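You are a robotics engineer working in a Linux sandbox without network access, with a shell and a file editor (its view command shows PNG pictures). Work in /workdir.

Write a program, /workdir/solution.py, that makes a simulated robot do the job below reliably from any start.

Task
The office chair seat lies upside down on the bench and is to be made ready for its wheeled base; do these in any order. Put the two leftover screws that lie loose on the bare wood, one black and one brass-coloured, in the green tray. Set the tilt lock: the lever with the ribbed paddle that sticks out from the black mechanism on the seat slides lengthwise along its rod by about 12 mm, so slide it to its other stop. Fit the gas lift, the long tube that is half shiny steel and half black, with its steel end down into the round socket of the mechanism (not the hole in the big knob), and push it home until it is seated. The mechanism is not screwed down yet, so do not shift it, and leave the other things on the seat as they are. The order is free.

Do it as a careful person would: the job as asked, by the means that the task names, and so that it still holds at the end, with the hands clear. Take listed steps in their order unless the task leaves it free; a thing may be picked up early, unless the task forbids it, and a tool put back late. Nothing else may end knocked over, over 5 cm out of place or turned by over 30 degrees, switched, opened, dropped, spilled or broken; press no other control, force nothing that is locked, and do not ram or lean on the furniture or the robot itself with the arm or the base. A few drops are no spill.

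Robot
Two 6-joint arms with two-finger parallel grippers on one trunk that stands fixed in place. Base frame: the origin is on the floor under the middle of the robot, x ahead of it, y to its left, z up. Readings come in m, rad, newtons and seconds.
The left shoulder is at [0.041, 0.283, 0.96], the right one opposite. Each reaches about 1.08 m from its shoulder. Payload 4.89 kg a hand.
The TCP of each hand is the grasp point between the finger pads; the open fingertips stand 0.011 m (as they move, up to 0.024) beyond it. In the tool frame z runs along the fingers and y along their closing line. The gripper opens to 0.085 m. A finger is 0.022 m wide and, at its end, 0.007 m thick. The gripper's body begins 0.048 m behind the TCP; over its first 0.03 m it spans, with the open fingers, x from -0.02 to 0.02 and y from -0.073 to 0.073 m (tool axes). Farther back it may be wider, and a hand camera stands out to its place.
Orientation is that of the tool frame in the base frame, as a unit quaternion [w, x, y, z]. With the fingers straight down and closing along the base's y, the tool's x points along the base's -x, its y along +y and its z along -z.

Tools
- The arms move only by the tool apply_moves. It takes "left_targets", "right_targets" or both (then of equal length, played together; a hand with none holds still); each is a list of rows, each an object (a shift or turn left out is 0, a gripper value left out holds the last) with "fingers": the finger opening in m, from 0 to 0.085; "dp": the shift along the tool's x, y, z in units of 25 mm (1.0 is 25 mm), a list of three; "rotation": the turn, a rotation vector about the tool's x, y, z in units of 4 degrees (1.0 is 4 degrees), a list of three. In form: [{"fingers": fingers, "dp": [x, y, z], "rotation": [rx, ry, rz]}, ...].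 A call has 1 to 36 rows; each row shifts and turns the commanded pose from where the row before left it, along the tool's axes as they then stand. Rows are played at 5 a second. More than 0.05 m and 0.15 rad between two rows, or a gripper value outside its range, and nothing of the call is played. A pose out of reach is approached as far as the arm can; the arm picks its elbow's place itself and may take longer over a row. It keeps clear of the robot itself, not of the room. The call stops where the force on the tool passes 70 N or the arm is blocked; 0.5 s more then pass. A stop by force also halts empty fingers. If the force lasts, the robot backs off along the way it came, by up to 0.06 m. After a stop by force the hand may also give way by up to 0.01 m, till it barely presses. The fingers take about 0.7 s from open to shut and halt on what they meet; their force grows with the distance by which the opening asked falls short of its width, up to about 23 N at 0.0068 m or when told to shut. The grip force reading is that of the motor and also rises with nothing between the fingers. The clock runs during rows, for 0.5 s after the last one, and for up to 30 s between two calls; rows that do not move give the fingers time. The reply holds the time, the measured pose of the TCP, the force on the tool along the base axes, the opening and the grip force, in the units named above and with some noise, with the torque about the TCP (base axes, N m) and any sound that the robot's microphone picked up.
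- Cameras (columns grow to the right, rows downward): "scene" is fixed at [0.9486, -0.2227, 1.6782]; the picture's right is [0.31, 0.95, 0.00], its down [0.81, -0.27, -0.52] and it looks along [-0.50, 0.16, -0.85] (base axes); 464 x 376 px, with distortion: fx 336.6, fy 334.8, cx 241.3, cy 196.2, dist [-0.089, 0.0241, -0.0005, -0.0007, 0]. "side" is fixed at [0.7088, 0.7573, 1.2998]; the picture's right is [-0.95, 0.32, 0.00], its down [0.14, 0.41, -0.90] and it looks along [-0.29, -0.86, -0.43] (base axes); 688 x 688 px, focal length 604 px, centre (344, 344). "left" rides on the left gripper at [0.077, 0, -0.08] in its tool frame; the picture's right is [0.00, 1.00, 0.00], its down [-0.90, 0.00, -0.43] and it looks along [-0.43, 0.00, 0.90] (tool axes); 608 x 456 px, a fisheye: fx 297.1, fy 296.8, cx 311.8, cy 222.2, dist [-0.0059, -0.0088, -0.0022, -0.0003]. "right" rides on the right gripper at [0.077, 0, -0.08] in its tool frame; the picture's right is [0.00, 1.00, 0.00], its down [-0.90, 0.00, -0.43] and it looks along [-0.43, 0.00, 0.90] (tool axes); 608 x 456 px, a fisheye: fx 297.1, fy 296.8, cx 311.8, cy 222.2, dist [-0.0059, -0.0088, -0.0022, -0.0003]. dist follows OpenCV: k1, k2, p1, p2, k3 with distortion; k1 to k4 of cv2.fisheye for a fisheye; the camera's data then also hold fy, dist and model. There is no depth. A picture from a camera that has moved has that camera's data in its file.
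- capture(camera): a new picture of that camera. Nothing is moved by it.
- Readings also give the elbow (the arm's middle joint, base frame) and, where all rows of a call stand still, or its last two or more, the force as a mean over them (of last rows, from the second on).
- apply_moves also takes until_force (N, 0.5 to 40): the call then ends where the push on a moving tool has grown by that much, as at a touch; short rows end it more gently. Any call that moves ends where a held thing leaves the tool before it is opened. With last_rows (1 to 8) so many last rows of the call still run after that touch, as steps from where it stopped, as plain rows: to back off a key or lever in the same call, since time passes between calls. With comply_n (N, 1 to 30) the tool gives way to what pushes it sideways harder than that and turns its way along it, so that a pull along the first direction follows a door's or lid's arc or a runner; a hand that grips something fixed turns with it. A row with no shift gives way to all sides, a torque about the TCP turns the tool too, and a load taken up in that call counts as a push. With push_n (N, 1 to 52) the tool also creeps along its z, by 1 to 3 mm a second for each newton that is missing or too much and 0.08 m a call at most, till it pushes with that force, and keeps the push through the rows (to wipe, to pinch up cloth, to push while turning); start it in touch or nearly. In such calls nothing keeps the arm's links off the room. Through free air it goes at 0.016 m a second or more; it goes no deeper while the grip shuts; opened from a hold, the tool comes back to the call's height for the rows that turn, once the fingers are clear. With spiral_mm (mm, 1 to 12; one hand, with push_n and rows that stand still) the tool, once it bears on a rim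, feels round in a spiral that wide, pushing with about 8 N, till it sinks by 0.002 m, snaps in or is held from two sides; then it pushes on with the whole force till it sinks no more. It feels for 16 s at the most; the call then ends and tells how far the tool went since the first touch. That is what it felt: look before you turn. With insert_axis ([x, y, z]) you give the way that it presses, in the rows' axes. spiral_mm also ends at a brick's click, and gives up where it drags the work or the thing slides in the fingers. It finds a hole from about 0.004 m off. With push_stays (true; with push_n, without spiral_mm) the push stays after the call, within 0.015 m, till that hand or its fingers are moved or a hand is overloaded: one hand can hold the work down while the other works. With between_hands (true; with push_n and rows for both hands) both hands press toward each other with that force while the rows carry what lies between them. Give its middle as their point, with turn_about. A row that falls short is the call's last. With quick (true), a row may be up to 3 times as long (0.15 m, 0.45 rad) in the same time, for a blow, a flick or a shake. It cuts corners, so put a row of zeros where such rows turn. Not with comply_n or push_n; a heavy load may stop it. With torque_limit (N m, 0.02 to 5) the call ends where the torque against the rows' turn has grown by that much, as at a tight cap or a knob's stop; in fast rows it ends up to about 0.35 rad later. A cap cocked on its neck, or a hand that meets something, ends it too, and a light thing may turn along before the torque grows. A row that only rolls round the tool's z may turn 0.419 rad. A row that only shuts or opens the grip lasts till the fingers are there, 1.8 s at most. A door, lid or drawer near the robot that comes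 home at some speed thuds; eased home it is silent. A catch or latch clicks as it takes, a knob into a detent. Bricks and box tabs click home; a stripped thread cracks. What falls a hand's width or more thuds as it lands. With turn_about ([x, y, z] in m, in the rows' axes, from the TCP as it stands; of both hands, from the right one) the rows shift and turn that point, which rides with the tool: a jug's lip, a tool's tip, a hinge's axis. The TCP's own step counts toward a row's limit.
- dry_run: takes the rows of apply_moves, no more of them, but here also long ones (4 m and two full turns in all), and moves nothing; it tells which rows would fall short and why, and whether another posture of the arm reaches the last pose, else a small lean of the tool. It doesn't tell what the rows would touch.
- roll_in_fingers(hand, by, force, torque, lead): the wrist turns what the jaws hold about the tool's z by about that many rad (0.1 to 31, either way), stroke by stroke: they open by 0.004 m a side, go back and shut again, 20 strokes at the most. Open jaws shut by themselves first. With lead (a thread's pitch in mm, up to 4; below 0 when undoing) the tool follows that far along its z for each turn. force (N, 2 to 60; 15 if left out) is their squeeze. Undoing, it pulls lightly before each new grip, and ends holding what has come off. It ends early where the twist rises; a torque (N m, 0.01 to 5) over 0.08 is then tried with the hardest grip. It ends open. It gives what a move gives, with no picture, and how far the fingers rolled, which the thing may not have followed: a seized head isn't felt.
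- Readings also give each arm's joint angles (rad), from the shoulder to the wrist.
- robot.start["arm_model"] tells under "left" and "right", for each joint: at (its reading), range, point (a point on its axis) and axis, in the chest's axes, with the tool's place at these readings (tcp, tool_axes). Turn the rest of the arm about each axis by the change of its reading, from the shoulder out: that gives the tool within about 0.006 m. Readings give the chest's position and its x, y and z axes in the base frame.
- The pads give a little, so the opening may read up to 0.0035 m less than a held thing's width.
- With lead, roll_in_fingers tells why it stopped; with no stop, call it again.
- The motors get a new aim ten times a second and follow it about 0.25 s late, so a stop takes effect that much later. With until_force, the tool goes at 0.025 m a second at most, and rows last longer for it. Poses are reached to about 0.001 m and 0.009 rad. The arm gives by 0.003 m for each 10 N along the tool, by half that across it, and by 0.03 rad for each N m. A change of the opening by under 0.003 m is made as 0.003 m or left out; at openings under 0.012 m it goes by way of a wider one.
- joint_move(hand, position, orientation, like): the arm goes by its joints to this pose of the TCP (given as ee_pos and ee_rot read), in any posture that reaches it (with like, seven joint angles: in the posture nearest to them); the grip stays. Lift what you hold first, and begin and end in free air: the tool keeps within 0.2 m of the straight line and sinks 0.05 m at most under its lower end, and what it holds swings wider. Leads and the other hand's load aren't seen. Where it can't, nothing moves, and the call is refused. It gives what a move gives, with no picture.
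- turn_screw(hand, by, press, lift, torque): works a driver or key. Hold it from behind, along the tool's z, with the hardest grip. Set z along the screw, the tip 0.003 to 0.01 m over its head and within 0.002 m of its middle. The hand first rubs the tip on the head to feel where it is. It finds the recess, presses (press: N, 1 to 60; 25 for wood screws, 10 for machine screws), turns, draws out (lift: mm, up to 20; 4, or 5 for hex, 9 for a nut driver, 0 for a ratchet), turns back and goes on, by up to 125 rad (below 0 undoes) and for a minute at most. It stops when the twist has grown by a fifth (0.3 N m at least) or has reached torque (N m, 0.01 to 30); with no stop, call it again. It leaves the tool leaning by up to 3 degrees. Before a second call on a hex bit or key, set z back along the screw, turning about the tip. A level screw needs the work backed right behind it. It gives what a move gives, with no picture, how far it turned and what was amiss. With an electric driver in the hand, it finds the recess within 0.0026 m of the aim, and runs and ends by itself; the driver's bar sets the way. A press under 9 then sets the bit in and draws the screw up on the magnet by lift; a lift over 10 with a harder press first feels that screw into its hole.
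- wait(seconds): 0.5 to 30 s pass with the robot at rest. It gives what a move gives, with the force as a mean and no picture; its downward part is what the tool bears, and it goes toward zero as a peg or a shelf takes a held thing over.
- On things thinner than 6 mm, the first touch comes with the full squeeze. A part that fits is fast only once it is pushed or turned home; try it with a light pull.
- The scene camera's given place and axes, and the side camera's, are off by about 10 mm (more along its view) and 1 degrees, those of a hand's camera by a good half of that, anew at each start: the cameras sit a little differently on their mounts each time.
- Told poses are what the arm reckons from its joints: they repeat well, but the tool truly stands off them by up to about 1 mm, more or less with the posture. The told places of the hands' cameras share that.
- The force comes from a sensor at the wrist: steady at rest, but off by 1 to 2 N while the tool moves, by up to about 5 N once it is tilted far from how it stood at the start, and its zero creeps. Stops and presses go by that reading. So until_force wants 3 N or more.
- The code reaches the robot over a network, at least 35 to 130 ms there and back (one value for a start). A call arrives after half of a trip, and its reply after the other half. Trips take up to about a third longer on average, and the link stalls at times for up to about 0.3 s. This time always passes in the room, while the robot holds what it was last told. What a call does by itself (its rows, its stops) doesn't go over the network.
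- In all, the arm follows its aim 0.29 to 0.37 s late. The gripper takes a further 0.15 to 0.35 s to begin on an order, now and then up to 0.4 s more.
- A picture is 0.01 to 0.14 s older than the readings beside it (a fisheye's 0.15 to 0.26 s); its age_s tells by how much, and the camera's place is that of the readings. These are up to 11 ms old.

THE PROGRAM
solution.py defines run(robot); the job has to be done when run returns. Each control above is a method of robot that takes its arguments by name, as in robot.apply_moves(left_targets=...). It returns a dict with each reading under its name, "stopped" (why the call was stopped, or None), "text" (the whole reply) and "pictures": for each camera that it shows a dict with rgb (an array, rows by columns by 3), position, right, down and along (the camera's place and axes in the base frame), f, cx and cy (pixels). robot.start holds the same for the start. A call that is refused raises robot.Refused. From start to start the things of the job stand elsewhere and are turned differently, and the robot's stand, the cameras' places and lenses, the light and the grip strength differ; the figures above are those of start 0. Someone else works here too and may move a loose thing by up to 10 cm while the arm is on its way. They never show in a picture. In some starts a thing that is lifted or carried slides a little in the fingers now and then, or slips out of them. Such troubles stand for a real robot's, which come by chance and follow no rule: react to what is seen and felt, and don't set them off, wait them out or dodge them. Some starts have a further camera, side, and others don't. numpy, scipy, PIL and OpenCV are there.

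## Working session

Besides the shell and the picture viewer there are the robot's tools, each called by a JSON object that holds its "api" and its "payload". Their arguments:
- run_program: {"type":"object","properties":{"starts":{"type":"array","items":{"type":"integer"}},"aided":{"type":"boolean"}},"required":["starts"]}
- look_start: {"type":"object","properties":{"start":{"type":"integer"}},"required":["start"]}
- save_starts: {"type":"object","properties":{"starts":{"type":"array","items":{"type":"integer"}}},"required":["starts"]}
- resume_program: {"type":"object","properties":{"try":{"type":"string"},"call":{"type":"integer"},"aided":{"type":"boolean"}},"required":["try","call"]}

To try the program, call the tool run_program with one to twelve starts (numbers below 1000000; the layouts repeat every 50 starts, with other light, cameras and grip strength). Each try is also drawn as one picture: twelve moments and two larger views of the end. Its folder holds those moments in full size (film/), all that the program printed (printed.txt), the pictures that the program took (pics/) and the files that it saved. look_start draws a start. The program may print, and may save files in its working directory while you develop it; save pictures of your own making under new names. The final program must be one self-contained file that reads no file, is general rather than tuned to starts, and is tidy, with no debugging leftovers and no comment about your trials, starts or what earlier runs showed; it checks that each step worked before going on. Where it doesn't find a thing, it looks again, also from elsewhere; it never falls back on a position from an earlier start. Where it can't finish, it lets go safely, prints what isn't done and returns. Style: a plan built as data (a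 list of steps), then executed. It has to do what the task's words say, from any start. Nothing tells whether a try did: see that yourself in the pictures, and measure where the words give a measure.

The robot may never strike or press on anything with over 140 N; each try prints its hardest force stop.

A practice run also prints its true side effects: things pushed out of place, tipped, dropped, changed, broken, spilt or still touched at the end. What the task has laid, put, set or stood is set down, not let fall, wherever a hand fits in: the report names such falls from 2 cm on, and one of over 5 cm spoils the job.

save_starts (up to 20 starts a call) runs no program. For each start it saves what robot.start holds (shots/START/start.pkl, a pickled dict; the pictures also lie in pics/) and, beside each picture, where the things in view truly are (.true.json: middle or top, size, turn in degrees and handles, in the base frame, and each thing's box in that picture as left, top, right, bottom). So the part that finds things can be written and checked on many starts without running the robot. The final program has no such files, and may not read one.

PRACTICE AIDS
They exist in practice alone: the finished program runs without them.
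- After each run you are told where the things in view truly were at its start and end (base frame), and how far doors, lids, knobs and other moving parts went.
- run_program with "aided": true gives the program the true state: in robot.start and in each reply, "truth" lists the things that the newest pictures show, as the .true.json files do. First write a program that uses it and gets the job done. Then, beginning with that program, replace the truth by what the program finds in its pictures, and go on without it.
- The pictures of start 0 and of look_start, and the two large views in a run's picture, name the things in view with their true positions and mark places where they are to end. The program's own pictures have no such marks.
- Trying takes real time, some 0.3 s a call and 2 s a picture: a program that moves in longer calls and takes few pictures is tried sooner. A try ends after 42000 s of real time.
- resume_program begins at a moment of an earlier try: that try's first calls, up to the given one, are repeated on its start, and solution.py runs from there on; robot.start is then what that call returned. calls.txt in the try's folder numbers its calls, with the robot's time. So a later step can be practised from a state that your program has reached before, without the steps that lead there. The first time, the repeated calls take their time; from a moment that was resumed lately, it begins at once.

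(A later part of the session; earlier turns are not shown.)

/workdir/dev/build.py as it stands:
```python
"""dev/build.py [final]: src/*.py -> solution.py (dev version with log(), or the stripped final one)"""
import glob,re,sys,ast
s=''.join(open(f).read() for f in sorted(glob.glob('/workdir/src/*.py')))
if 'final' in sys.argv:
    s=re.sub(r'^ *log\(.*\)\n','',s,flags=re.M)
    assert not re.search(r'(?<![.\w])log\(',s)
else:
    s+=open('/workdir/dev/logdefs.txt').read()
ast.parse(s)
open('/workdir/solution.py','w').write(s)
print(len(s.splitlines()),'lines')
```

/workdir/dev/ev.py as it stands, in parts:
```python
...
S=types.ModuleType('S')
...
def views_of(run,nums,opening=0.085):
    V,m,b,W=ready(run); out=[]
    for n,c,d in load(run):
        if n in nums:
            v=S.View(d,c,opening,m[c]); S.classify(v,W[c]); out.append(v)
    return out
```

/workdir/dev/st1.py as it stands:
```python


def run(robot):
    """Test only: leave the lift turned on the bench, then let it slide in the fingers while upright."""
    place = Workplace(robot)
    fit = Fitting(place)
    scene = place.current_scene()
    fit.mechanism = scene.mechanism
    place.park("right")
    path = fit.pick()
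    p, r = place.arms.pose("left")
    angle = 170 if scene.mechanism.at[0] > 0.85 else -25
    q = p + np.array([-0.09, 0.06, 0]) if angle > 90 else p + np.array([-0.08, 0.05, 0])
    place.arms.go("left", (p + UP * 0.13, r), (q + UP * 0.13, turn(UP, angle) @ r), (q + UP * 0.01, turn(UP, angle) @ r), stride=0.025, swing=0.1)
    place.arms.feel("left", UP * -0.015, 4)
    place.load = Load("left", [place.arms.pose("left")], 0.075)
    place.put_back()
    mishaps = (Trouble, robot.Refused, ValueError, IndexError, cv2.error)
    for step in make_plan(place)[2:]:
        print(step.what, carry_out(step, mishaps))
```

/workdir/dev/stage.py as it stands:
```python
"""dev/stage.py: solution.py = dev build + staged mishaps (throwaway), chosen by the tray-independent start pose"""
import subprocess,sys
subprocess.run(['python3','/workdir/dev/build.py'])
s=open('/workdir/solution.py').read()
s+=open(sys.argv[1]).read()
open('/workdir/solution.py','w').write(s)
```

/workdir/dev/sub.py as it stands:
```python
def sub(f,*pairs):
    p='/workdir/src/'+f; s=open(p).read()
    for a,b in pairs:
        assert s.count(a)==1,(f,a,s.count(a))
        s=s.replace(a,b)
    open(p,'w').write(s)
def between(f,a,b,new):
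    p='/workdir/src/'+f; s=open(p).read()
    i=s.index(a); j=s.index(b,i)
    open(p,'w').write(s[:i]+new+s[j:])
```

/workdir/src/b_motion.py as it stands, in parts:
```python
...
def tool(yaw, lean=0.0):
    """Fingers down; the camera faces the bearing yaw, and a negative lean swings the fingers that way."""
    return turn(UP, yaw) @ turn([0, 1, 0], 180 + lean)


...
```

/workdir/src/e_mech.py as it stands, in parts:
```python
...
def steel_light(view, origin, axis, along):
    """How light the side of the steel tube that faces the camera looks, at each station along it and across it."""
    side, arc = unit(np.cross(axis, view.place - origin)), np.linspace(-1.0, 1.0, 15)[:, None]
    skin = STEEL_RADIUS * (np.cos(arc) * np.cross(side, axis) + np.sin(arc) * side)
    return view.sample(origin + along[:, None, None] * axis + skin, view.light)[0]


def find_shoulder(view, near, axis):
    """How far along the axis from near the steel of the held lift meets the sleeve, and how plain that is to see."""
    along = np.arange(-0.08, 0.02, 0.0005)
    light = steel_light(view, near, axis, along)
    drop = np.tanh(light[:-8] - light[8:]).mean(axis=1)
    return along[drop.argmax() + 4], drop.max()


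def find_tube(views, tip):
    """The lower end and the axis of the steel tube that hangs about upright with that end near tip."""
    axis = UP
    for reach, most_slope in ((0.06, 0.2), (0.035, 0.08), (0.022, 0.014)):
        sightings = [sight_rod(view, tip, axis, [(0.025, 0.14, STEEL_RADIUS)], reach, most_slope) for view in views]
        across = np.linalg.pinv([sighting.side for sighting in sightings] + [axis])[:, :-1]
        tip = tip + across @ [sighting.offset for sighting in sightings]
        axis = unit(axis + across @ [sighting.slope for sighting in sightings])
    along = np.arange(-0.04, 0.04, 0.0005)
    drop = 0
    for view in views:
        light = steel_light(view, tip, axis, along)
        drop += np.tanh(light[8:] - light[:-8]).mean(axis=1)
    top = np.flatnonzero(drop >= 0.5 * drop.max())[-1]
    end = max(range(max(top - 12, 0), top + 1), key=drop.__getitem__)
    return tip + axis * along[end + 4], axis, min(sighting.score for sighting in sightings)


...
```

```bash
cd /workdir; for s in 4 9; do echo "== $s"; sed -n '1,/== push/p' runs/031_start$s/log.txt | grep -v "^miss\|force on the tool changed" | cut -c1-215; done; ls runs/031_start4/pics | grep png | tr '\n' ' '
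```

```text
== 4
scene 0.7497 ([0.3565 -0.2345 0.7747] 72.4 0.7719) ([0.591 0.2645 0.7747] 0.8 0.7813) ([0.8695 -0.0545 0.8777] -5 0.9935) {black:([0.4655 -0.0345 0.7547] 18 False 0.7852) brass:([0.485 0.0345 0.7757] 0 True 0.7165)}
lift close ([0.591 0.2665 0.7747] -8.882e-16 0.6746) [0 2 0] ([0.6841 0.2575 0.8608] [0.7219 0.2409 0.9338] [0.7337 0.2361 0.9826] [0.741 0.2666 0.9997])
held -0.001 0.5162
== stand the gas lift in the socket
scene 0.7498 ([0.3565 -0.234 0.7748] 72.4 0.7963) ([0.5465 0.3218 0.7748] 170 0.8353) ([0.8695 -0.0545 0.8778] -5 0.9947) {black:([0.4655 -0.0345 0.7548] 18 False 0.7885) brass:([0.485 0.033 0.7758] 0 True 0.7255)}
lift close ([0.5465 0.3207 0.7748] 170 0.6431) [-0.0076 -1.087 0] ([0.5549 0.3674 0.8609] [0.6705 0.4264 0.9339] [0.7969 0.3563 0.9826] [0.7464 0.2866 0.9998])
held 0.0115 0.6189
stopped: stopped in row 6 (left hand): the held thing left the tool; the commanded pose is now the measured one 136.7 [0.5417 0.3502 0.8293] [0.4481 -0.5204 1.08] 0 0.0853
TROUBLE Trouble the left hand did not get to [0.746 0.287 1.   ] (stopped in row 6 (left hand): the held thing left the tool; the commanded pose is now the measured one)
== stand the gas lift in the socket
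scene 0.7495 ([0.3565 -0.2345 0.7745] 72.4 0.768) ([0.5525 0.343 0.7745] 166.6 0.8261) ([0.8695 -0.053 0.8775] -4 0.9928) {black:([0.4655 -0.035 0.7545] 18 False 0.7942) brass:([0.485 0.034 0.7755] 0 True 0.7248)}
lift close ([0.552 0.3425 0.7745] 166.6 0.6395) [-0.5 -0.5 0] ([0.5628 0.3872 0.8606] [0.679 0.4389 0.9336] [0.8005 0.3652 0.9824] [0.7485 0.2963 0.9995])
held 0.012 0.6264
TROUBLE Trouble the gas lift is not held where it was meant to be
== stand the gas lift in the socket
scene 0.7499 ([0.3565 -0.234 0.7749] 72.4 0.7682) ([0.556 0.3423 0.7749] 166.6 0.8342) ([0.8695 -0.053 0.8779] -4 0.9944) {black:([0.4655 -0.0345 0.7549] 18 False 0.799) brass:([0.485 0.0345 0.7759] 0 True 0.6914)}
lift close ([0.5555 0.3418 0.7749] 166.6 0.6304) [-0.5 -0.5 0] ([0.5654 0.3867 0.861] [0.6808 0.4386 0.934] [0.8014 0.3651 0.9828] [0.7486 0.2965 0.9999])
held 0.0005 0.5916
held 0.005 0.7549
held -0.002 0.7645
held -0.0015 0.7651
held -0.0015 0.7483
tube [0.9792 -2.972 -2] [-0.0021 0.013 0.9999] 0.4609 (([-1.8 -1.8 0] 0.8045) ([-0.4 -2.6 0] 0.804))
socket [0.8694 -0.0537 0.8779] tip [0.8711 -0.055 0.9212]
held 0.001 0.7434
entered [0 0 0] [-0.0272 -0.0141 -31.11] -8.78
== push the gas lift home
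== 9
scene 0.7504 ([0.274 -0.0435 0.7754] 139.2 0.7708) ([0.541 0.2645 0.7754] 0.8 0.7873) ([0.82 -0.053 0.8784] -4 0.9936) {black:([0.4145 -0.035 0.7554] 18 False 0.7082) brass:([0.479 -0.0155 0.7764] 0 True 0.7412)}
lift close ([0.541 0.2665 0.7754] -8.882e-16 0.6426) [0 2 0] ([0.6341 0.2577 0.8615] [0.672 0.2416 0.9345] [0.684 0.2369 0.9833] [0.691 0.2666 1])
held 0.0005 0.4721
== stand the gas lift in the socket
scene 0.7506 ([0.274 -0.0435 0.7756] 138.4 0.7625) ([0.463 0.3245 0.7756] 335.8 0.8266) ([0.82 -0.053 0.8786] -4 0.9963) {black:([0.416 -0.0345 0.7556] 18 False 0.7181) brass:([0.479 -0.015 0.7766] 0 True 0.7617)}
lift close ([0.463 0.326 0.7756] 335.8 0.658) [0 1.5 0] ([0.5469 0.2841 0.8617] [0.5807 0.2634 0.9347] [0.5937 0.2558 0.9834] [0.5998 0.263 1.001])
held 0.001 0.4686
held 0.003 0.7801
held 0.0015 0.759
held 0.0015 0.7938
held 0.0015 0.7812
tube [1.048 1.6 2] [-0.0016 -0.0105 0.9999] 0.4131 (([-2.2 -2.4 0] 0.7913) ([-0.4 -3.2 0] 0.7693))
socket [0.8199 -0.0541 0.8786] tip [0.8217 -0.0511 0.9262]
held -0.0005 0.7629
entered [0 0 0] [0.2435 -0.4964 -31.37] -8.69
== push the gas lift home
000_left.png 000_right.png 000_scene.png 000_side.png 002_left.png 003_right.png 006_left.png 007_right.png 009_left.png 010_right.png 013_left.png 014_right.png 017_left.png 018_right.png 020_left.png 021_right.png 027_left.png 034_left.png 048_left.png 049_right.png 051_left.png 052_right.png 055_left.png 056_right.png 058_left.png 059_right.png 062_left.png 063_right.png 065_left.png 066_right.png 071_left.png 079_left.png 087_left.png 088_right.png 090_left.png 091_right.png 094_left.png 095_right.png 097_left.png 098_right.png 101_left.png 102_right.png 104_left.png 105_right.png 110_left.png 117_left.png 124_left.png 125_right.png 127_left.png 128_right.png 131_left.png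 132_right.png 134_left.png 135_right.png 137_left.png 138_right.png 141_left.png 142_right.png 147_left.png 154_left.png 158_left.png 160_left.png 162_left.png 164_right.png 166_right.png 167_left.png 176_left.png 199_right.png 232_right.png 236_right.png 238_right.png 
```

View /workdir/runs/031_start4/film.png

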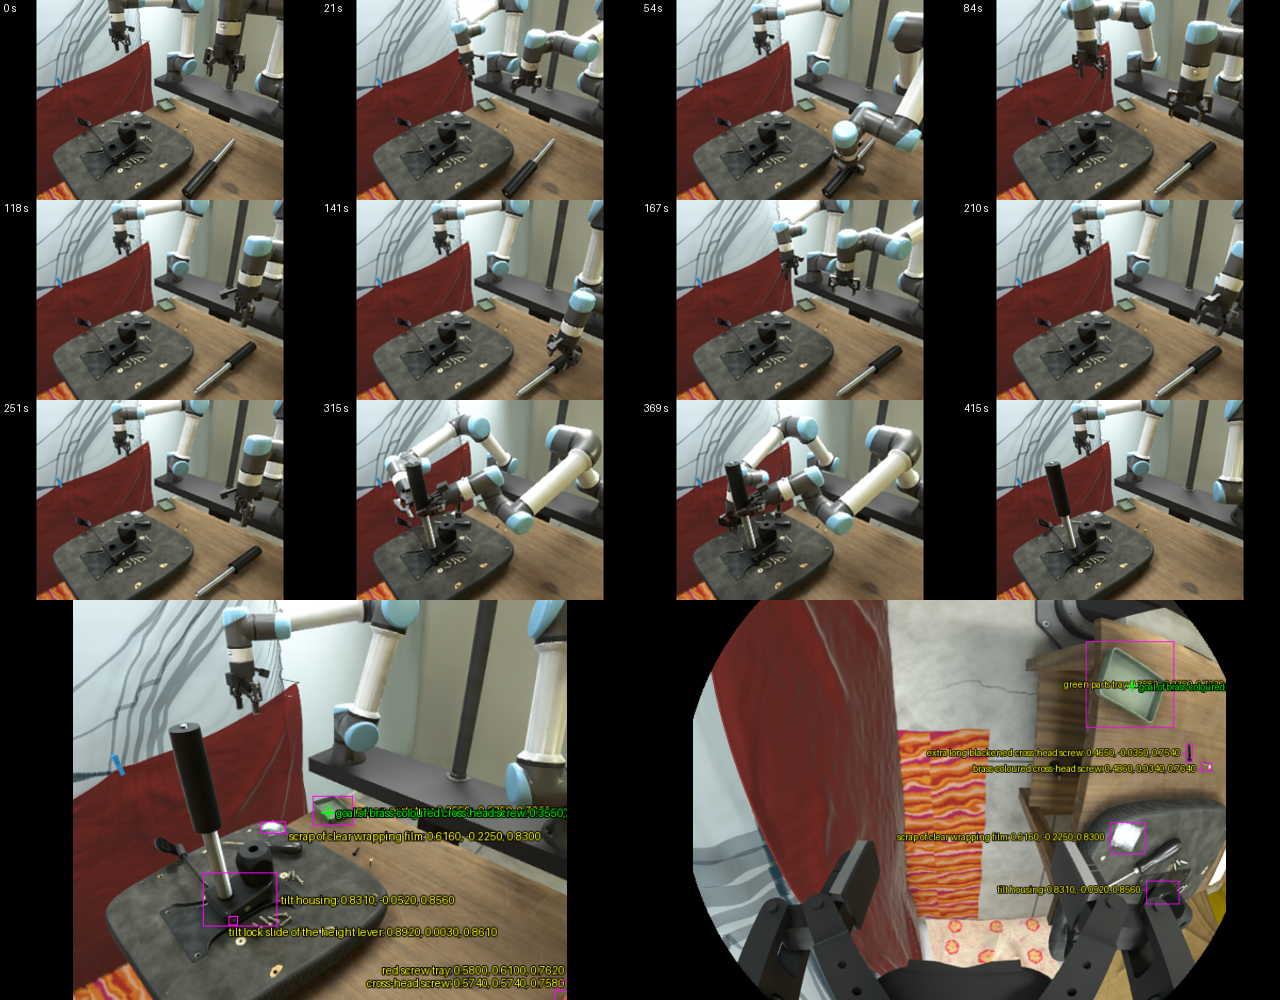

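```bash
cd /workdir && dev/py - <<'E'
from sub import *
sub('e_mech.py',
('''    return along[drop.argmax() + 4], drop.max()
''','''    return along[first_peak(drop) + 4], drop.max()
'''),
('''def find_shoulder(view''','''def first_peak(profile):
    start = np.argmax(profile >= 0.5 * profile.max())
    return start + profile[start:start + 13].argmax()


def find_shoulder(view'''),
('''    top = np.flatnonzero(drop >= 0.5 * drop.max())[-1]
    end = max(range(max(top - 12, 0), top + 1), key=drop.__getitem__)
    return tip + axis * along[end + 4], axis,''','''    return tip + axis * along[-4 - 1 - first_peak(drop[::-1])], axis,'''))
E
cat > /tmp/a.py <<'E'
from ev import *
inc=np.array([[0,1,0],np.cross(S.CAMERA_LOOKS,[0,1,0]),S.CAMERA_LOOKS])
for run,nums in (('031_start4',(34,79,117,154,158,160,162,167,176)),('030_start18',(88,91,93)),('030_start8',(88,91,93))):
    for n,v in zip(nums,views_of(run,nums,0.05)):
        rot=v.told_axes@inc; place=v.told_place-rot@S.CAMERA_IN_TOOL
        axis=rot@(S.tool(0,20).T@[1,0,0]); near=place-axis*0.022
        along=np.arange(-0.08,0.02,0.0005); light=S.steel_light(v,near,axis,along)
        drop=np.tanh(light[:-8]-light[8:]).mean(1)
        print(run,n,np.round(S.find_shoulder(v,near,axis),4),' '.join('%3.0f'%(100*x) for x in drop[124::4]))
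# the tube's end index is unchanged by the refactoring
rng=np.random.default_rng(0); along=np.arange(160)
for _ in range(200):
    drop=rng.normal(size=152); top=np.flatnonzero(drop>=0.5*drop.max())[-1]; end=max(range(max(top-12,0),top+1),key=drop.__getitem__)
    assert along[end+4]==along[-4-1-S.first_peak(drop[::-1])]
print('same')
E
dev/py /tmp/a.py
```

```text
031_start4 34 [-0.001   0.5244]   2   2  -1   1   3   4  11  39  46  35  13  13  26  20   9   5   3
031_start4 79 [0.     0.6081]   2   3   3   3   4   8  15  26  60  40  17  -3 -27  36  60  42  25
031_start4 117 [0.0005 0.6041]   2   3   5   3   2   7  13  24  53  49  24   6 -26  -1  55  56  41
031_start4 154 [0.001  0.5885]   2   3   4   4   4   5  13  23  49  50  28  10 -20   4  54  53  37
031_start4 158 [0.005  0.7796]   4   3   6   6   9  20  25  29  40  51  72  70  25   1  -5 -17 -23
031_start4 160 [0.0035 0.768 ]   4   4   4   4   4  17  31  35  37  53  72  15 -12  41  37  22  -9
031_start4 162 [0.0035 0.7717]   5   6   4   3   5  15  29  34  42  60  71  11 -17  36  36  28   3
031_start4 167 [0.0035 0.7216]   6   5   3   2   3  15  30  35  42  57  66  14 -12  35  34  23  13
031_start4 176 [0.0035 0.734 ]   3   5   4   3   3  15  30  34  37  54  67  12 -12  35  40  21 -16
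030_start18 88 [0.0015 0.4938]   1   1   0   1   2   5  10  28  36  49  19   4  29  15   6   6   3
030_start18 91 [0.0025 0.8156]   4   4   3   3  11  24  33  24  41  80  66  24  22   9 -15 -26 -23
030_start18 93 [-0.0045  0.8002]   4   6  15  32  30  33  78  35 -39   8  20  23  29  35  31  14 -18
030_start8 88 [-0.002   0.4913]   1   0   1   2   3   8  14  49  39  27  13   3  27  13   5   5   4
030_start8 91 [0.002  0.7699]   4   2   4   8  18  30  34  31  54  77  58  29  15  -0  -8 -23 -26
030_start8 93 [0.001  0.7738]   5   3   2   5  15  32  40  34  58  63   3 -10  40  36  30  15 -11
same
```

```bash
cd /workdir && python3 dev/build.py && wc -l solution.py && cat src/a_head.py src/b_motion.py
```

```text
1303 lines
1303 solution.py
"""Make an upturned office chair seat ready for its base: stow two screws, fit the gas lift, set the tilt lock."""
import itertools
from collections import namedtuple
from contextlib import suppress
from functools import partial

import cv2
import numpy as np
from scipy import ndimage
from scipy.optimize import least_squares
from scipy.spatial.transform import Rotation

HANDS = ("left", "right")
UP = np.array([0.0, 0.0, 1.0])


class Trouble(Exception):
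    """A step could not be carried out as meant."""


# ---------------------------------------------------------------- motion

CAMERA_IN_TOOL = np.array([0.077, 0.0, -0.08])
CAMERA_LOOKS = np.array([-0.43, 0.0, 0.903])
WIDE_OPEN = 0.085


def other(hand):
    return HANDS[hand == "left"]


def turn(axis, degrees):
    return Rotation.from_rotvec(np.radians(degrees) * np.asarray(axis, float)).as_matrix()


def tool(yaw, lean=0.0):
    """Fingers down; the camera faces the bearing yaw, and a negative lean swings the fingers that way."""
    return turn(UP, yaw) @ turn([0, 1, 0], 180 + lean)


def yaw_of(rot):
    return np.degrees(np.arctan2(-rot[0, 1], rot[1, 1]))


def bearing(vector):
    return np.degrees(np.arctan2(vector[1], vector[0]))


def heading(degrees):
    return np.array([np.cos(np.radians(degrees)), np.sin(np.radians(degrees)), 0.0])


def wrap(degrees, period=360):
    return (degrees + period / 2) % period - period / 2


def unit(vector):
    return vector / np.linalg.norm(vector)


def at_height(points, z):
    return points * np.array([1, 1, 0]) + UP * z


def facing(target, distance, yaw, lean):
    """The tool pose whose camera looks straight at target from that distance."""
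    rot = tool(yaw, lean)
    return target - rot @ (CAMERA_LOOKS * distance + CAMERA_IN_TOOL), rot


def poses_along(path, stride, swing):
    """The path in short steps; the yaw never crosses 180 degrees, so the wrist does not wind up."""
    poses = [path[0]]
    for (p0, r0), (p1, r1) in zip(path, path[1:]):
        yaw0, yaw1 = yaw_of(r0), yaw_of(r1)
        base = turn(UP, -yaw0) @ r0
        tilt = Rotation.from_matrix(base.T @ turn(UP, -yaw1) @ r1).as_rotvec(degrees=True)
        angle = np.radians(abs(yaw1 - yaw0) + np.linalg.norm(tilt))
        count = int(np.ceil(max(np.linalg.norm(p1 - p0) / stride, angle / swing)))
        poses += [(p0 + share * (p1 - p0), turn(UP, yaw0 + share * (yaw1 - yaw0)) @ base @ turn(tilt, share))
                  for share in np.linspace(0, 1, count + 1)[1:]]
    return poses


def rows_along(path, stride, swing):
    poses = poses_along(path, stride, swing)
    return [{"dp": list(r0.T @ (p1 - p0) / 0.025), "rotation": list(Rotation.from_matrix(r0.T @ r1).as_rotvec(degrees=True) / 4)}
            for (p0, r0), (p1, r1) in zip(poses, poses[1:])]


class Arms:
    """The two arms with their latest readings."""

    def __init__(self, robot):
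        self.robot = robot
        self.reply = robot.start
        self.snapped = False

    def pose(self, hand):
        w, x, y, z = self.reply[hand + "_ee_rot"]
        return np.array(self.reply[hand + "_ee_pos"]), Rotation.from_quat([x, y, z, w]).as_matrix()

    def place(self, hand):
        return self.pose(hand)[0]

    def force(self, hand):
        return np.array(self.reply.get(hand + "_mean force", self.reply[hand + "_force"]))

    def width(self, hand):
        return self.reply[hand + "_grip_width"]

    def play(self, rows, rest=3, **options):
        """Play each hand's rows together and then stand still; tells why it was stopped, if it was."""
        count = max(map(len, rows.values())) + rest
        padded = {hand: own + [{}] * (count - len(own)) for hand, own in rows.items()}
        for part in np.array_split(np.arange(count), -(-count // 36)):
            targets = {hand + "_targets": own[part[0]:part[-1] + 1] for hand, own in padded.items()}
            self.reply = self.robot.apply_moves(**targets, **options)
            self.snapped |= any(line.startswith("heard") and "snap" in line for line in self.reply["text"].splitlines())
            log(*[line for line in self.reply["text"].splitlines() if line.startswith("heard")], only=True)
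            if self.reply["stopped"]:
                log("stopped:", self.reply["stopped"], self.reply["time"], self.place("left"), self.place("right"), self.width("left"), self.width("right"))
                break
        return self.reply["stopped"]

    def rest(self):
        self.play({"left": []})

    def can_follow(self, hand, path):
        rows = rows_along([self.pose(hand)] + list(path), 0.3, 0.6)
        try:
            return "every row is in reach" in self.robot.dry_run(**{hand + "_targets": rows})["text"]
        except self.robot.Refused:
            return False

    def travel(self, paths, stride=0.04, swing=0.14, opening=None):
        """Take each hand through its poses, in free air; tells what kept them from arriving, if anything did."""
        rows = {hand: rows_along([self.pose(hand)] + list(path), stride, swing) for hand, path in paths.items()}
        if opening is not None:
            rows = {hand: [{**row, "fingers": opening} for row in own] for hand, own in rows.items()}
        stopped = self.play(rows)
        if stopped:
            self.rest()
            return stopped
        return "out of reach" if any(np.linalg.norm(self.place(hand) - path[-1][0]) > 0.015 for hand, path in paths.items()) else None

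    def go(self, hand, *path, **options):
        hindrance = self.travel({hand: path}, **options)
        if hindrance:
            raise Trouble(f"the {hand} hand did not get to {np.round(path[-1][0], 3)} ({hindrance})")

    def shift(self, hands, vector, stride=0.02, **options):
        """Shift the commanded poses by a base-frame vector, whatever load the hands bear."""
        count = int(np.ceil(np.linalg.norm(vector) / stride)) or 1
        return self.play({hand: [{"dp": list(self.pose(hand)[1].T @ vector / count / 0.025)}] * count
                          for hand in hands}, **options)

    def feel(self, hand, vector, force, stride=0.004):
        """Shift slowly until something pushes back; tells whether it did."""
        touched = self.shift([hand], vector, stride, rest=0, until_force=force)
        self.rest()
        return bool(touched)

    def grip(self, hands, opening):
        self.play({hand: [{"fingers": opening}] for hand in hands}, rest=5)
```

```bash
cd /workdir && cat src/c_camera.py src/d_find.py
```

```text
# ---------------------------------------------------------------- cameras

def block(xs, ys, zs):
    return np.array(list(itertools.product(xs, ys, zs)))


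def fingertip_reach(opening):
    """How far the fingertips stand beyond the TCP; they swing on an arc."""
    return 0.057 * np.sqrt(1 - (opening / 0.114 - 0.1) ** 2) - 0.0327


def gripper_parts(opening):
    """Corners of the convex parts of a gripper, in its tool frame."""
    tip, gap = fingertip_reach(opening), opening / 2
    parts = [block([-0.038, 0.038], [-0.04, 0.04], [-0.11, -0.075]), block([-0.02, 0.02], [-0.045, 0.045], [-0.08, -0.048])]
    for side in (-1, 1):
        knuckle = block([-0.02, 0.02], side * np.array([gap, gap + 0.032]), [tip - 0.055, tip - 0.042])
        parts.append(np.vstack([block([-0.011, 0.011], side * np.array([gap, gap + 0.007]), [tip]),
                                block([-0.011, 0.011], side * np.array([gap, gap + 0.015]), [tip - 0.042])]))
        parts.append(np.vstack([knuckle, block([-0.02, 0.02], side * np.array([0.005, 0.05 + gap / 2]), [-0.08])]))
    return parts


def outline(corners, steps=5):
    """Points on all lines between the corners of a convex part."""
    share = np.linspace(0, 1, steps)[:, None]
    return np.vstack([a + share * (b - a) for a, b in itertools.combinations(corners, 2)])


class View:
    """A fisheye picture of a hand camera and the place it was taken from."""

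    def __init__(self, picture, hand, opening, mount):
        self.hand = hand
        self.rgb = np.ascontiguousarray(picture["rgb"])
        self.told_place = np.array(picture["position"], float)
        self.told_axes = Rotation.from_matrix(np.column_stack([picture[k] for k in ("right", "down", "along")])).as_matrix()
        self.focal = np.array([picture["f"], picture.get("fy", picture["f"])], float)
        self.centre = np.array([picture["cx"], picture["cy"]], float)
        self.lens = np.append(np.array(picture.get("dist", np.zeros(4)), float)[::-1], 1.0)
        self.opening = opening
        self.set_mount(mount)
        self.clear = self.find_clear()
        self.log = np.log(self.rgb.astype(np.float32) + 6)

    def set_mount(self, mount):
        self.place = self.told_place + self.told_axes @ mount[:3]
        self.axes = self.told_axes @ Rotation.from_rotvec(mount[3:]).as_matrix()

    def find_clear(self):
        """The pixels that show neither the rim of the lens nor the own gripper."""
        rows, cols = np.indices(self.rgb.shape[:2])
        clear = (np.hypot(cols - self.centre[0], rows - self.centre[1]) < 0.99 * self.focal[0]).astype(np.uint8)
        in_camera = np.array([[0, 1, 0], np.cross(CAMERA_LOOKS, [0, 1, 0]), CAMERA_LOOKS])
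        for part in gripper_parts(self.opening):
            points = self.told_place + (outline(part) - CAMERA_IN_TOOL) @ in_camera.T @ self.told_axes.T
            cv2.fillConvexPoly(clear, cv2.convexHull(self.project(points).astype(np.int32)), 0)
        return cv2.erode(clear, np.ones((9, 9), np.uint8), borderValue=0)

    def project(self, points):
        local = (points - self.place) @ self.axes
        radius = np.hypot(local[..., 0], local[..., 1]) + 1e-9
        angle = np.minimum(np.arctan2(radius, local[..., 2]), 1.4)
        return local[..., :2] * (angle * np.polyval(self.lens, angle ** 2) / radius)[..., None] * self.focal + self.centre

    def own_rays(self, pixels):
        flat = (pixels - self.centre) / self.focal
        radius = np.hypot(flat[..., 0], flat[..., 1]) + 1e-9
        angle = radius
        for _ in range(5):
            angle = radius / np.polyval(self.lens, angle ** 2)
        return np.concatenate([flat * (np.sin(angle) / radius)[..., None], np.cos(angle)[..., None]], -1)

    def sample(self, points, layer=None):
        """The layer (log colour by default) at points of shape (rows, columns, 3), and where that is in sight."""
        pixels = self.project(points).astype(np.float32)
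        values = cv2.remap(self.log if layer is None else layer, pixels, None, cv2.INTER_LINEAR)
        return values, cv2.remap(self.clear, pixels, None, cv2.INTER_NEAREST) > 0


def grid(low, high, z, step):
    """Points of a level patch; rows run along x and columns along y."""
    xs, ys = np.meshgrid(np.arange(low[0], high[0], step), np.arange(low[1], high[1], step), indexing="ij")
    return np.dstack([xs, ys, np.full_like(xs, z)])


def matched_rays(views):
    """For each pair of views, the rays of the texture points that both show."""
    found = []
    for view in views:
        grey = cv2.createCLAHE(3.0, (6, 6)).apply(cv2.cvtColor(view.rgb, cv2.COLOR_RGB2GRAY))
        keys, looks = cv2.SIFT_create(1500, contrastThreshold=0.015).detectAndCompute(grey, view.clear)
        if len(keys) > 10:
            pixels = np.array([key.pt for key in keys]) - 0.25
            found.append((view, view.own_rays(pixels), np.sqrt(looks / looks.sum(1, keepdims=True))))
    pairs = []
    for (a, rays_a, looks_a), (b, rays_b, looks_b) in itertools.combinations(found, 2):
        likeness = looks_a @ looks_b.T
        best = likeness.argmax(1)
        second, first = np.partition(likeness, -2, axis=1)[:, -2:].T
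        sure = (1 - first < 0.64 * (1 - second)) & (likeness.argmax(0)[best] == np.arange(len(best)))
        if sure.sum() >= 8 and np.linalg.norm(a.place - b.place) > 0.04:
            pairs.append([a, b, rays_a[sure], rays_b[best[sure]]])
    return pairs


def ray_misses(a, b, rays_a, rays_b):
    """By how many pixels the paired rays miss each other."""
    one, two, base = rays_a @ a.axes.T, rays_b @ b.axes.T, b.place - a.place
    normal = np.cross(base, one)
    return a.focal[0] * (normal * two).sum(1) / np.sqrt((normal ** 2).sum(1) + (np.cross(base, two) ** 2).sum(1))


def ray_meetings(a, b, rays_a, rays_b):
    one, two = rays_a @ a.axes.T, rays_b @ b.axes.T
    normal = np.cross(one, two)
    reach = (np.cross(b.place - a.place, two) * normal).sum(1) / (normal ** 2).sum(1)
    return a.place + reach[:, None] * one


def calibrate(views):
    """Fit how both cameras sit on their mounts, from the texture they share; also gives that texture's points."""
    pairs = matched_rays(views)
    spread = np.tile(np.repeat([0.005, 0.01], 3), 2)

    def misses(mounts):
        for view in views:
            view.set_mount(mounts.reshape(2, 6)[HANDS.index(view.hand)])
        return [ray_misses(*pair) for pair in pairs]

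    mounts = np.zeros(12)
    for gate, scale in ((20, 3.0), (4, 0.8), (1.8, 0.5)):
        for pair, miss in zip(pairs, misses(mounts)):
            pair[2:] = pair[2][abs(miss) < gate], pair[3][abs(miss) < gate]
        if sum(len(pair[2]) for pair in pairs) < 150:
            raise Trouble("the pictures share too little texture to calibrate the cameras")
        mounts = least_squares(lambda m: np.concatenate(misses(m) + [0.3 * m / spread]), mounts,
                               loss="cauchy", f_scale=scale, x_scale=spread).x
    misses(mounts)
    return dict(zip(HANDS, mounts.reshape(2, 6))), np.vstack([ray_meetings(*pair) for pair in pairs])


# ---------------------------------------------------------------- finding things

TRAY_LENGTH, TRAY_WIDTH, TRAY_HEIGHT, TRAY_FLOOR = 0.13, 0.09, 0.025, 0.002
STEEL_LENGTH, STEEL_RADIUS = 0.203, 0.014
SLEEVE_LENGTH, SLEEVE_RADIUS = 0.188, 0.025
SCREW_LENGTH = {"black": 0.039, "brass": 0.029}
TRAY_SHAPE = [(-TRAY_LENGTH / 2, TRAY_LENGTH / 2, TRAY_WIDTH / 2)]
LIFT_SHAPE = [(-STEEL_LENGTH, 0, STEEL_RADIUS), (0, SLEEVE_LENGTH, SLEEVE_RADIUS)]

Thing = namedtuple("Thing", "at angle score")
Screw = namedtuple("Screw", "at angle upright score")


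def ramp(values, zero, one):
    return np.clip((values - zero) / (one - zero), 0, 1).astype(np.float32)


def bench_level(points):
    """The height at which most texture points lie, below the shoulders."""
    heights = points[(points[:, 2] > 0.5) & (points[:, 2] < 1.0), 2]
    counts, edges = np.histogram(heights, np.arange(0.5, 1.0, 0.004))
    peak = edges[counts.argmax()] + 0.002
    return np.median(heights[abs(heights - peak) < 0.006])


def wood_colour(views, bench_points):
    samples = [view.sample(bench_points[None]) for view in views]
    colours = np.vstack([colour[seen] for colour, seen in samples])
    colours = colours[colours[:, 0] - colours[:, 2] > np.percentile(colours[:, 0] - colours[:, 2], 30)]
    return np.median(colours - colours[:, 1:2], axis=0)


def classify(view, wood):
    """Give the view its layers: how much each pixel looks like wood, the tray or the seat, and how light it is."""
    red, green, blue = cv2.split(cv2.GaussianBlur(view.log, (0, 0), 1.0) - wood.astype(np.float32))
    warmth, greenness = red - blue, green - (red + blue) / 2
    view.wood = ramp(warmth, -0.3, -0.14) * ramp(warmth, 0.45, 0.3) * ramp(abs(greenness), 0.16, 0.1)
    plain = (view.wood > 0.9) & (view.clear > 0)
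    view.light = green - np.median(green[plain] if plain.any() else green)
    view.green = ramp(green - red, 0.2, 0.27) * ramp(greenness, 0.0, 0.035) * ramp(view.light, -1.0, -0.7)
    view.dull = ramp(warmth, -0.14, -0.3) * ramp(view.light, 0.15, -0.05) * (1 - view.green)


def sharpness(view, points):
    ray = view.place - points
    return (ray[..., 2] / (ray ** 2).sum(-1)) ** 2


def fuse(views, points, layer):
    """The mean of a layer over the views, the sharper ones counting more; and where any of them sees."""
    total, weight = np.zeros((2,) + points.shape[:2])
    for view in views:
        values, seen = view.sample(points, getattr(view, layer))
        total += values * seen * sharpness(view, points)
        weight += seen * sharpness(view, points)
    return total / np.maximum(weight, 1e-9), weight > 0


def beside(points, boxes, at, angle):
    """How far the points lie outside a shape made of boxes (from, to, half width), seen from above."""
    along, across = (points - at) @ heading(angle), abs((points - at) @ heading(angle + 90))
    return np.min([np.maximum(np.maximum(a - along, along - b), across - w) for a, b, w in boxes], axis=0)


def fit_shape(evidence, points, boxes, angles, band=0.012):
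    """Where the shape best covers the evidence (-1 to 1) and has none around it."""
    step = points[1, 0, 0] - points[0, 0, 0]
    half = int((np.abs(boxes).max() + 2 * band) * 1.1 / step) + 12
    offsets = np.dstack([*np.mgrid[-half:half + 1, -half:half + 1] * step, np.zeros((2 * half + 1,) * 2)])
    best = Thing(None, 0.0, -1.0)
    for angle in angles:
        outside = beside(offsets, boxes, 0, angle)
        inner = ramp(outside, step / 2, -step / 2)
        outer = ramp(outside, band + step, band) - inner
        kernel = (inner / inner.sum() - outer / outer.sum()) / 2
        score = cv2.filter2D(evidence.astype(np.float32), -1, kernel, borderType=cv2.BORDER_CONSTANT)
        peak = np.unravel_index(score.argmax(), score.shape)
        if score[peak] > best.score:
            best = Thing(points[peak], angle, score[peak])
    return best


def find_shape(views, region, z, evidence, boxes, period):
    points = grid(*region, z, 0.004)
    rough = fit_shape(evidence(views, points), points, boxes, np.arange(0, period, 5.0))
    reach = np.abs(boxes).max() + 0.05
    points = grid(rough.at - reach, rough.at + reach, z, 0.0015)
    return fit_shape(evidence(views, points), points, boxes, rough.angle + np.arange(-4, 4.1, 0.8))


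def tray_evidence(views, points):
    """Only within its footprint does the tray show both at the level of its rim and at that of its foot."""
    return np.min([ramp(fuse(views, level, "green")[0], 0.1, 0.6) - fuse(views, level, "wood")[0]
                   for level in (points, points - UP * (TRAY_HEIGHT - 2 * TRAY_FLOOR))], axis=0)


def lift_evidence(views, points):
    wood, seen = fuse(views, points, "wood")
    return (1 - 2 * wood * ramp(fuse(views, points, "light")[0], -1.0, -0.7)) * seen


def find_tray(views, region, bench):
    """The middle of the tray's rim and the bearing of its long side."""
    return find_shape(views, region, bench + TRAY_HEIGHT, tray_evidence, TRAY_SHAPE, 180)


def find_lift(views, region, bench):
    """The point of the lying gas lift's axis where its sleeve begins, and the bearing from steel to sleeve."""
    lift = find_shape(views, region, bench + SLEEVE_RADIUS, lift_evidence, LIFT_SHAPE, 360)
    axis, side = heading(lift.angle), heading(lift.angle + 90)
    along, across = np.arange(-0.03, 0.03, 0.0005), np.arange(-0.012, 0.012, 0.001)
    top = lift.at + UP * STEEL_RADIUS + along[:, None, None] * axis + across[:, None] * side
    shine = fuse(views, top, "light")[0].max(axis=1)
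    return lift._replace(at=lift.at + axis * along[np.argmax(shine[:-8] - shine[8:]) + 4])


def local_median(patch, size):
    coarse = np.clip(patch * 45, 0, 255).astype(np.uint8)
    return cv2.GaussianBlur(cv2.medianBlur(coarse, size // 2 * 2 + 1).astype(np.float32) + 0.5, (0, 0), 1.5) / 45


def specks(views, points, on_wood):
    """How much darker, brighter and yellower than its surroundings each point looks, over the views."""
    step = points[1, 0, 0] - points[0, 0, 0]
    size = int(0.026 / step)
    marks = np.zeros((3,) + points.shape[:2])
    weight, offered, witnesses = np.zeros_like(marks)
    for view in views:
        colour, seen = view.sample(points)
        if not seen.any():
            continue
        red, green, blue = cv2.split(cv2.GaussianBlur(colour, (0, 0), 0.0008 / step))
        tint = 2.5 + (4 * (green - 0.3 * red - 0.7 * blue) if on_wood else 3 * (red - 0.5 * green - 0.5 * blue))
        light, tint = green - local_median(green, size), tint - local_median(tint, size)
        usable = seen * (ramp(cv2.blur(view.sample(points, view.wood)[0], (size, size)), 0.55, 0.75) if on_wood else 1)
        sharp = sharpness(view, points)
        marks += usable * sharp * np.array([ramp(light, -0.3, -0.8), ramp(light, 0.1, 0.35), ramp(tint, 0.1, 0.35)])
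        weight += usable * sharp
        offered += seen * sharp
        witnesses += usable
    trust = ramp(weight / np.maximum(offered, 1e-9), 0.15, 0.35) * ramp(witnesses, 0, min(len(views), 3))
    return marks / np.maximum(weight, 1e-9) * trust


def find_screw(views, region, floor, kind, step, allowed, on_wood=True, stances=(False, True)):
    """The best match for that screw, lying or standing on its tip, at the points that allowed() lets through."""
    half = SCREW_LENGTH[kind] / 2
    found = []
    for upright in stances:
        points = grid(*region, floor + (2 * half - 0.003 if upright else 0.005), step)
        dark, bright, yellow = specks(views, points, on_wood)
        brassy = yellow if not on_wood else bright if upright else np.maximum(bright, yellow)
        evidence = dark if kind == "black" else brassy
        boxes, angles = ([(-0.0045, 0.0045, 0.0045)], [0]) if upright else ([(-half, half, 0.003)], np.arange(0, 180, 6.0))
        fit = fit_shape(2 * evidence * allowed(points), points, boxes, angles, band=0.007)
        found.append(Screw(fit.at, fit.angle, upright, fit.score))
    return max(found, key=lambda screw: screw.score)
```

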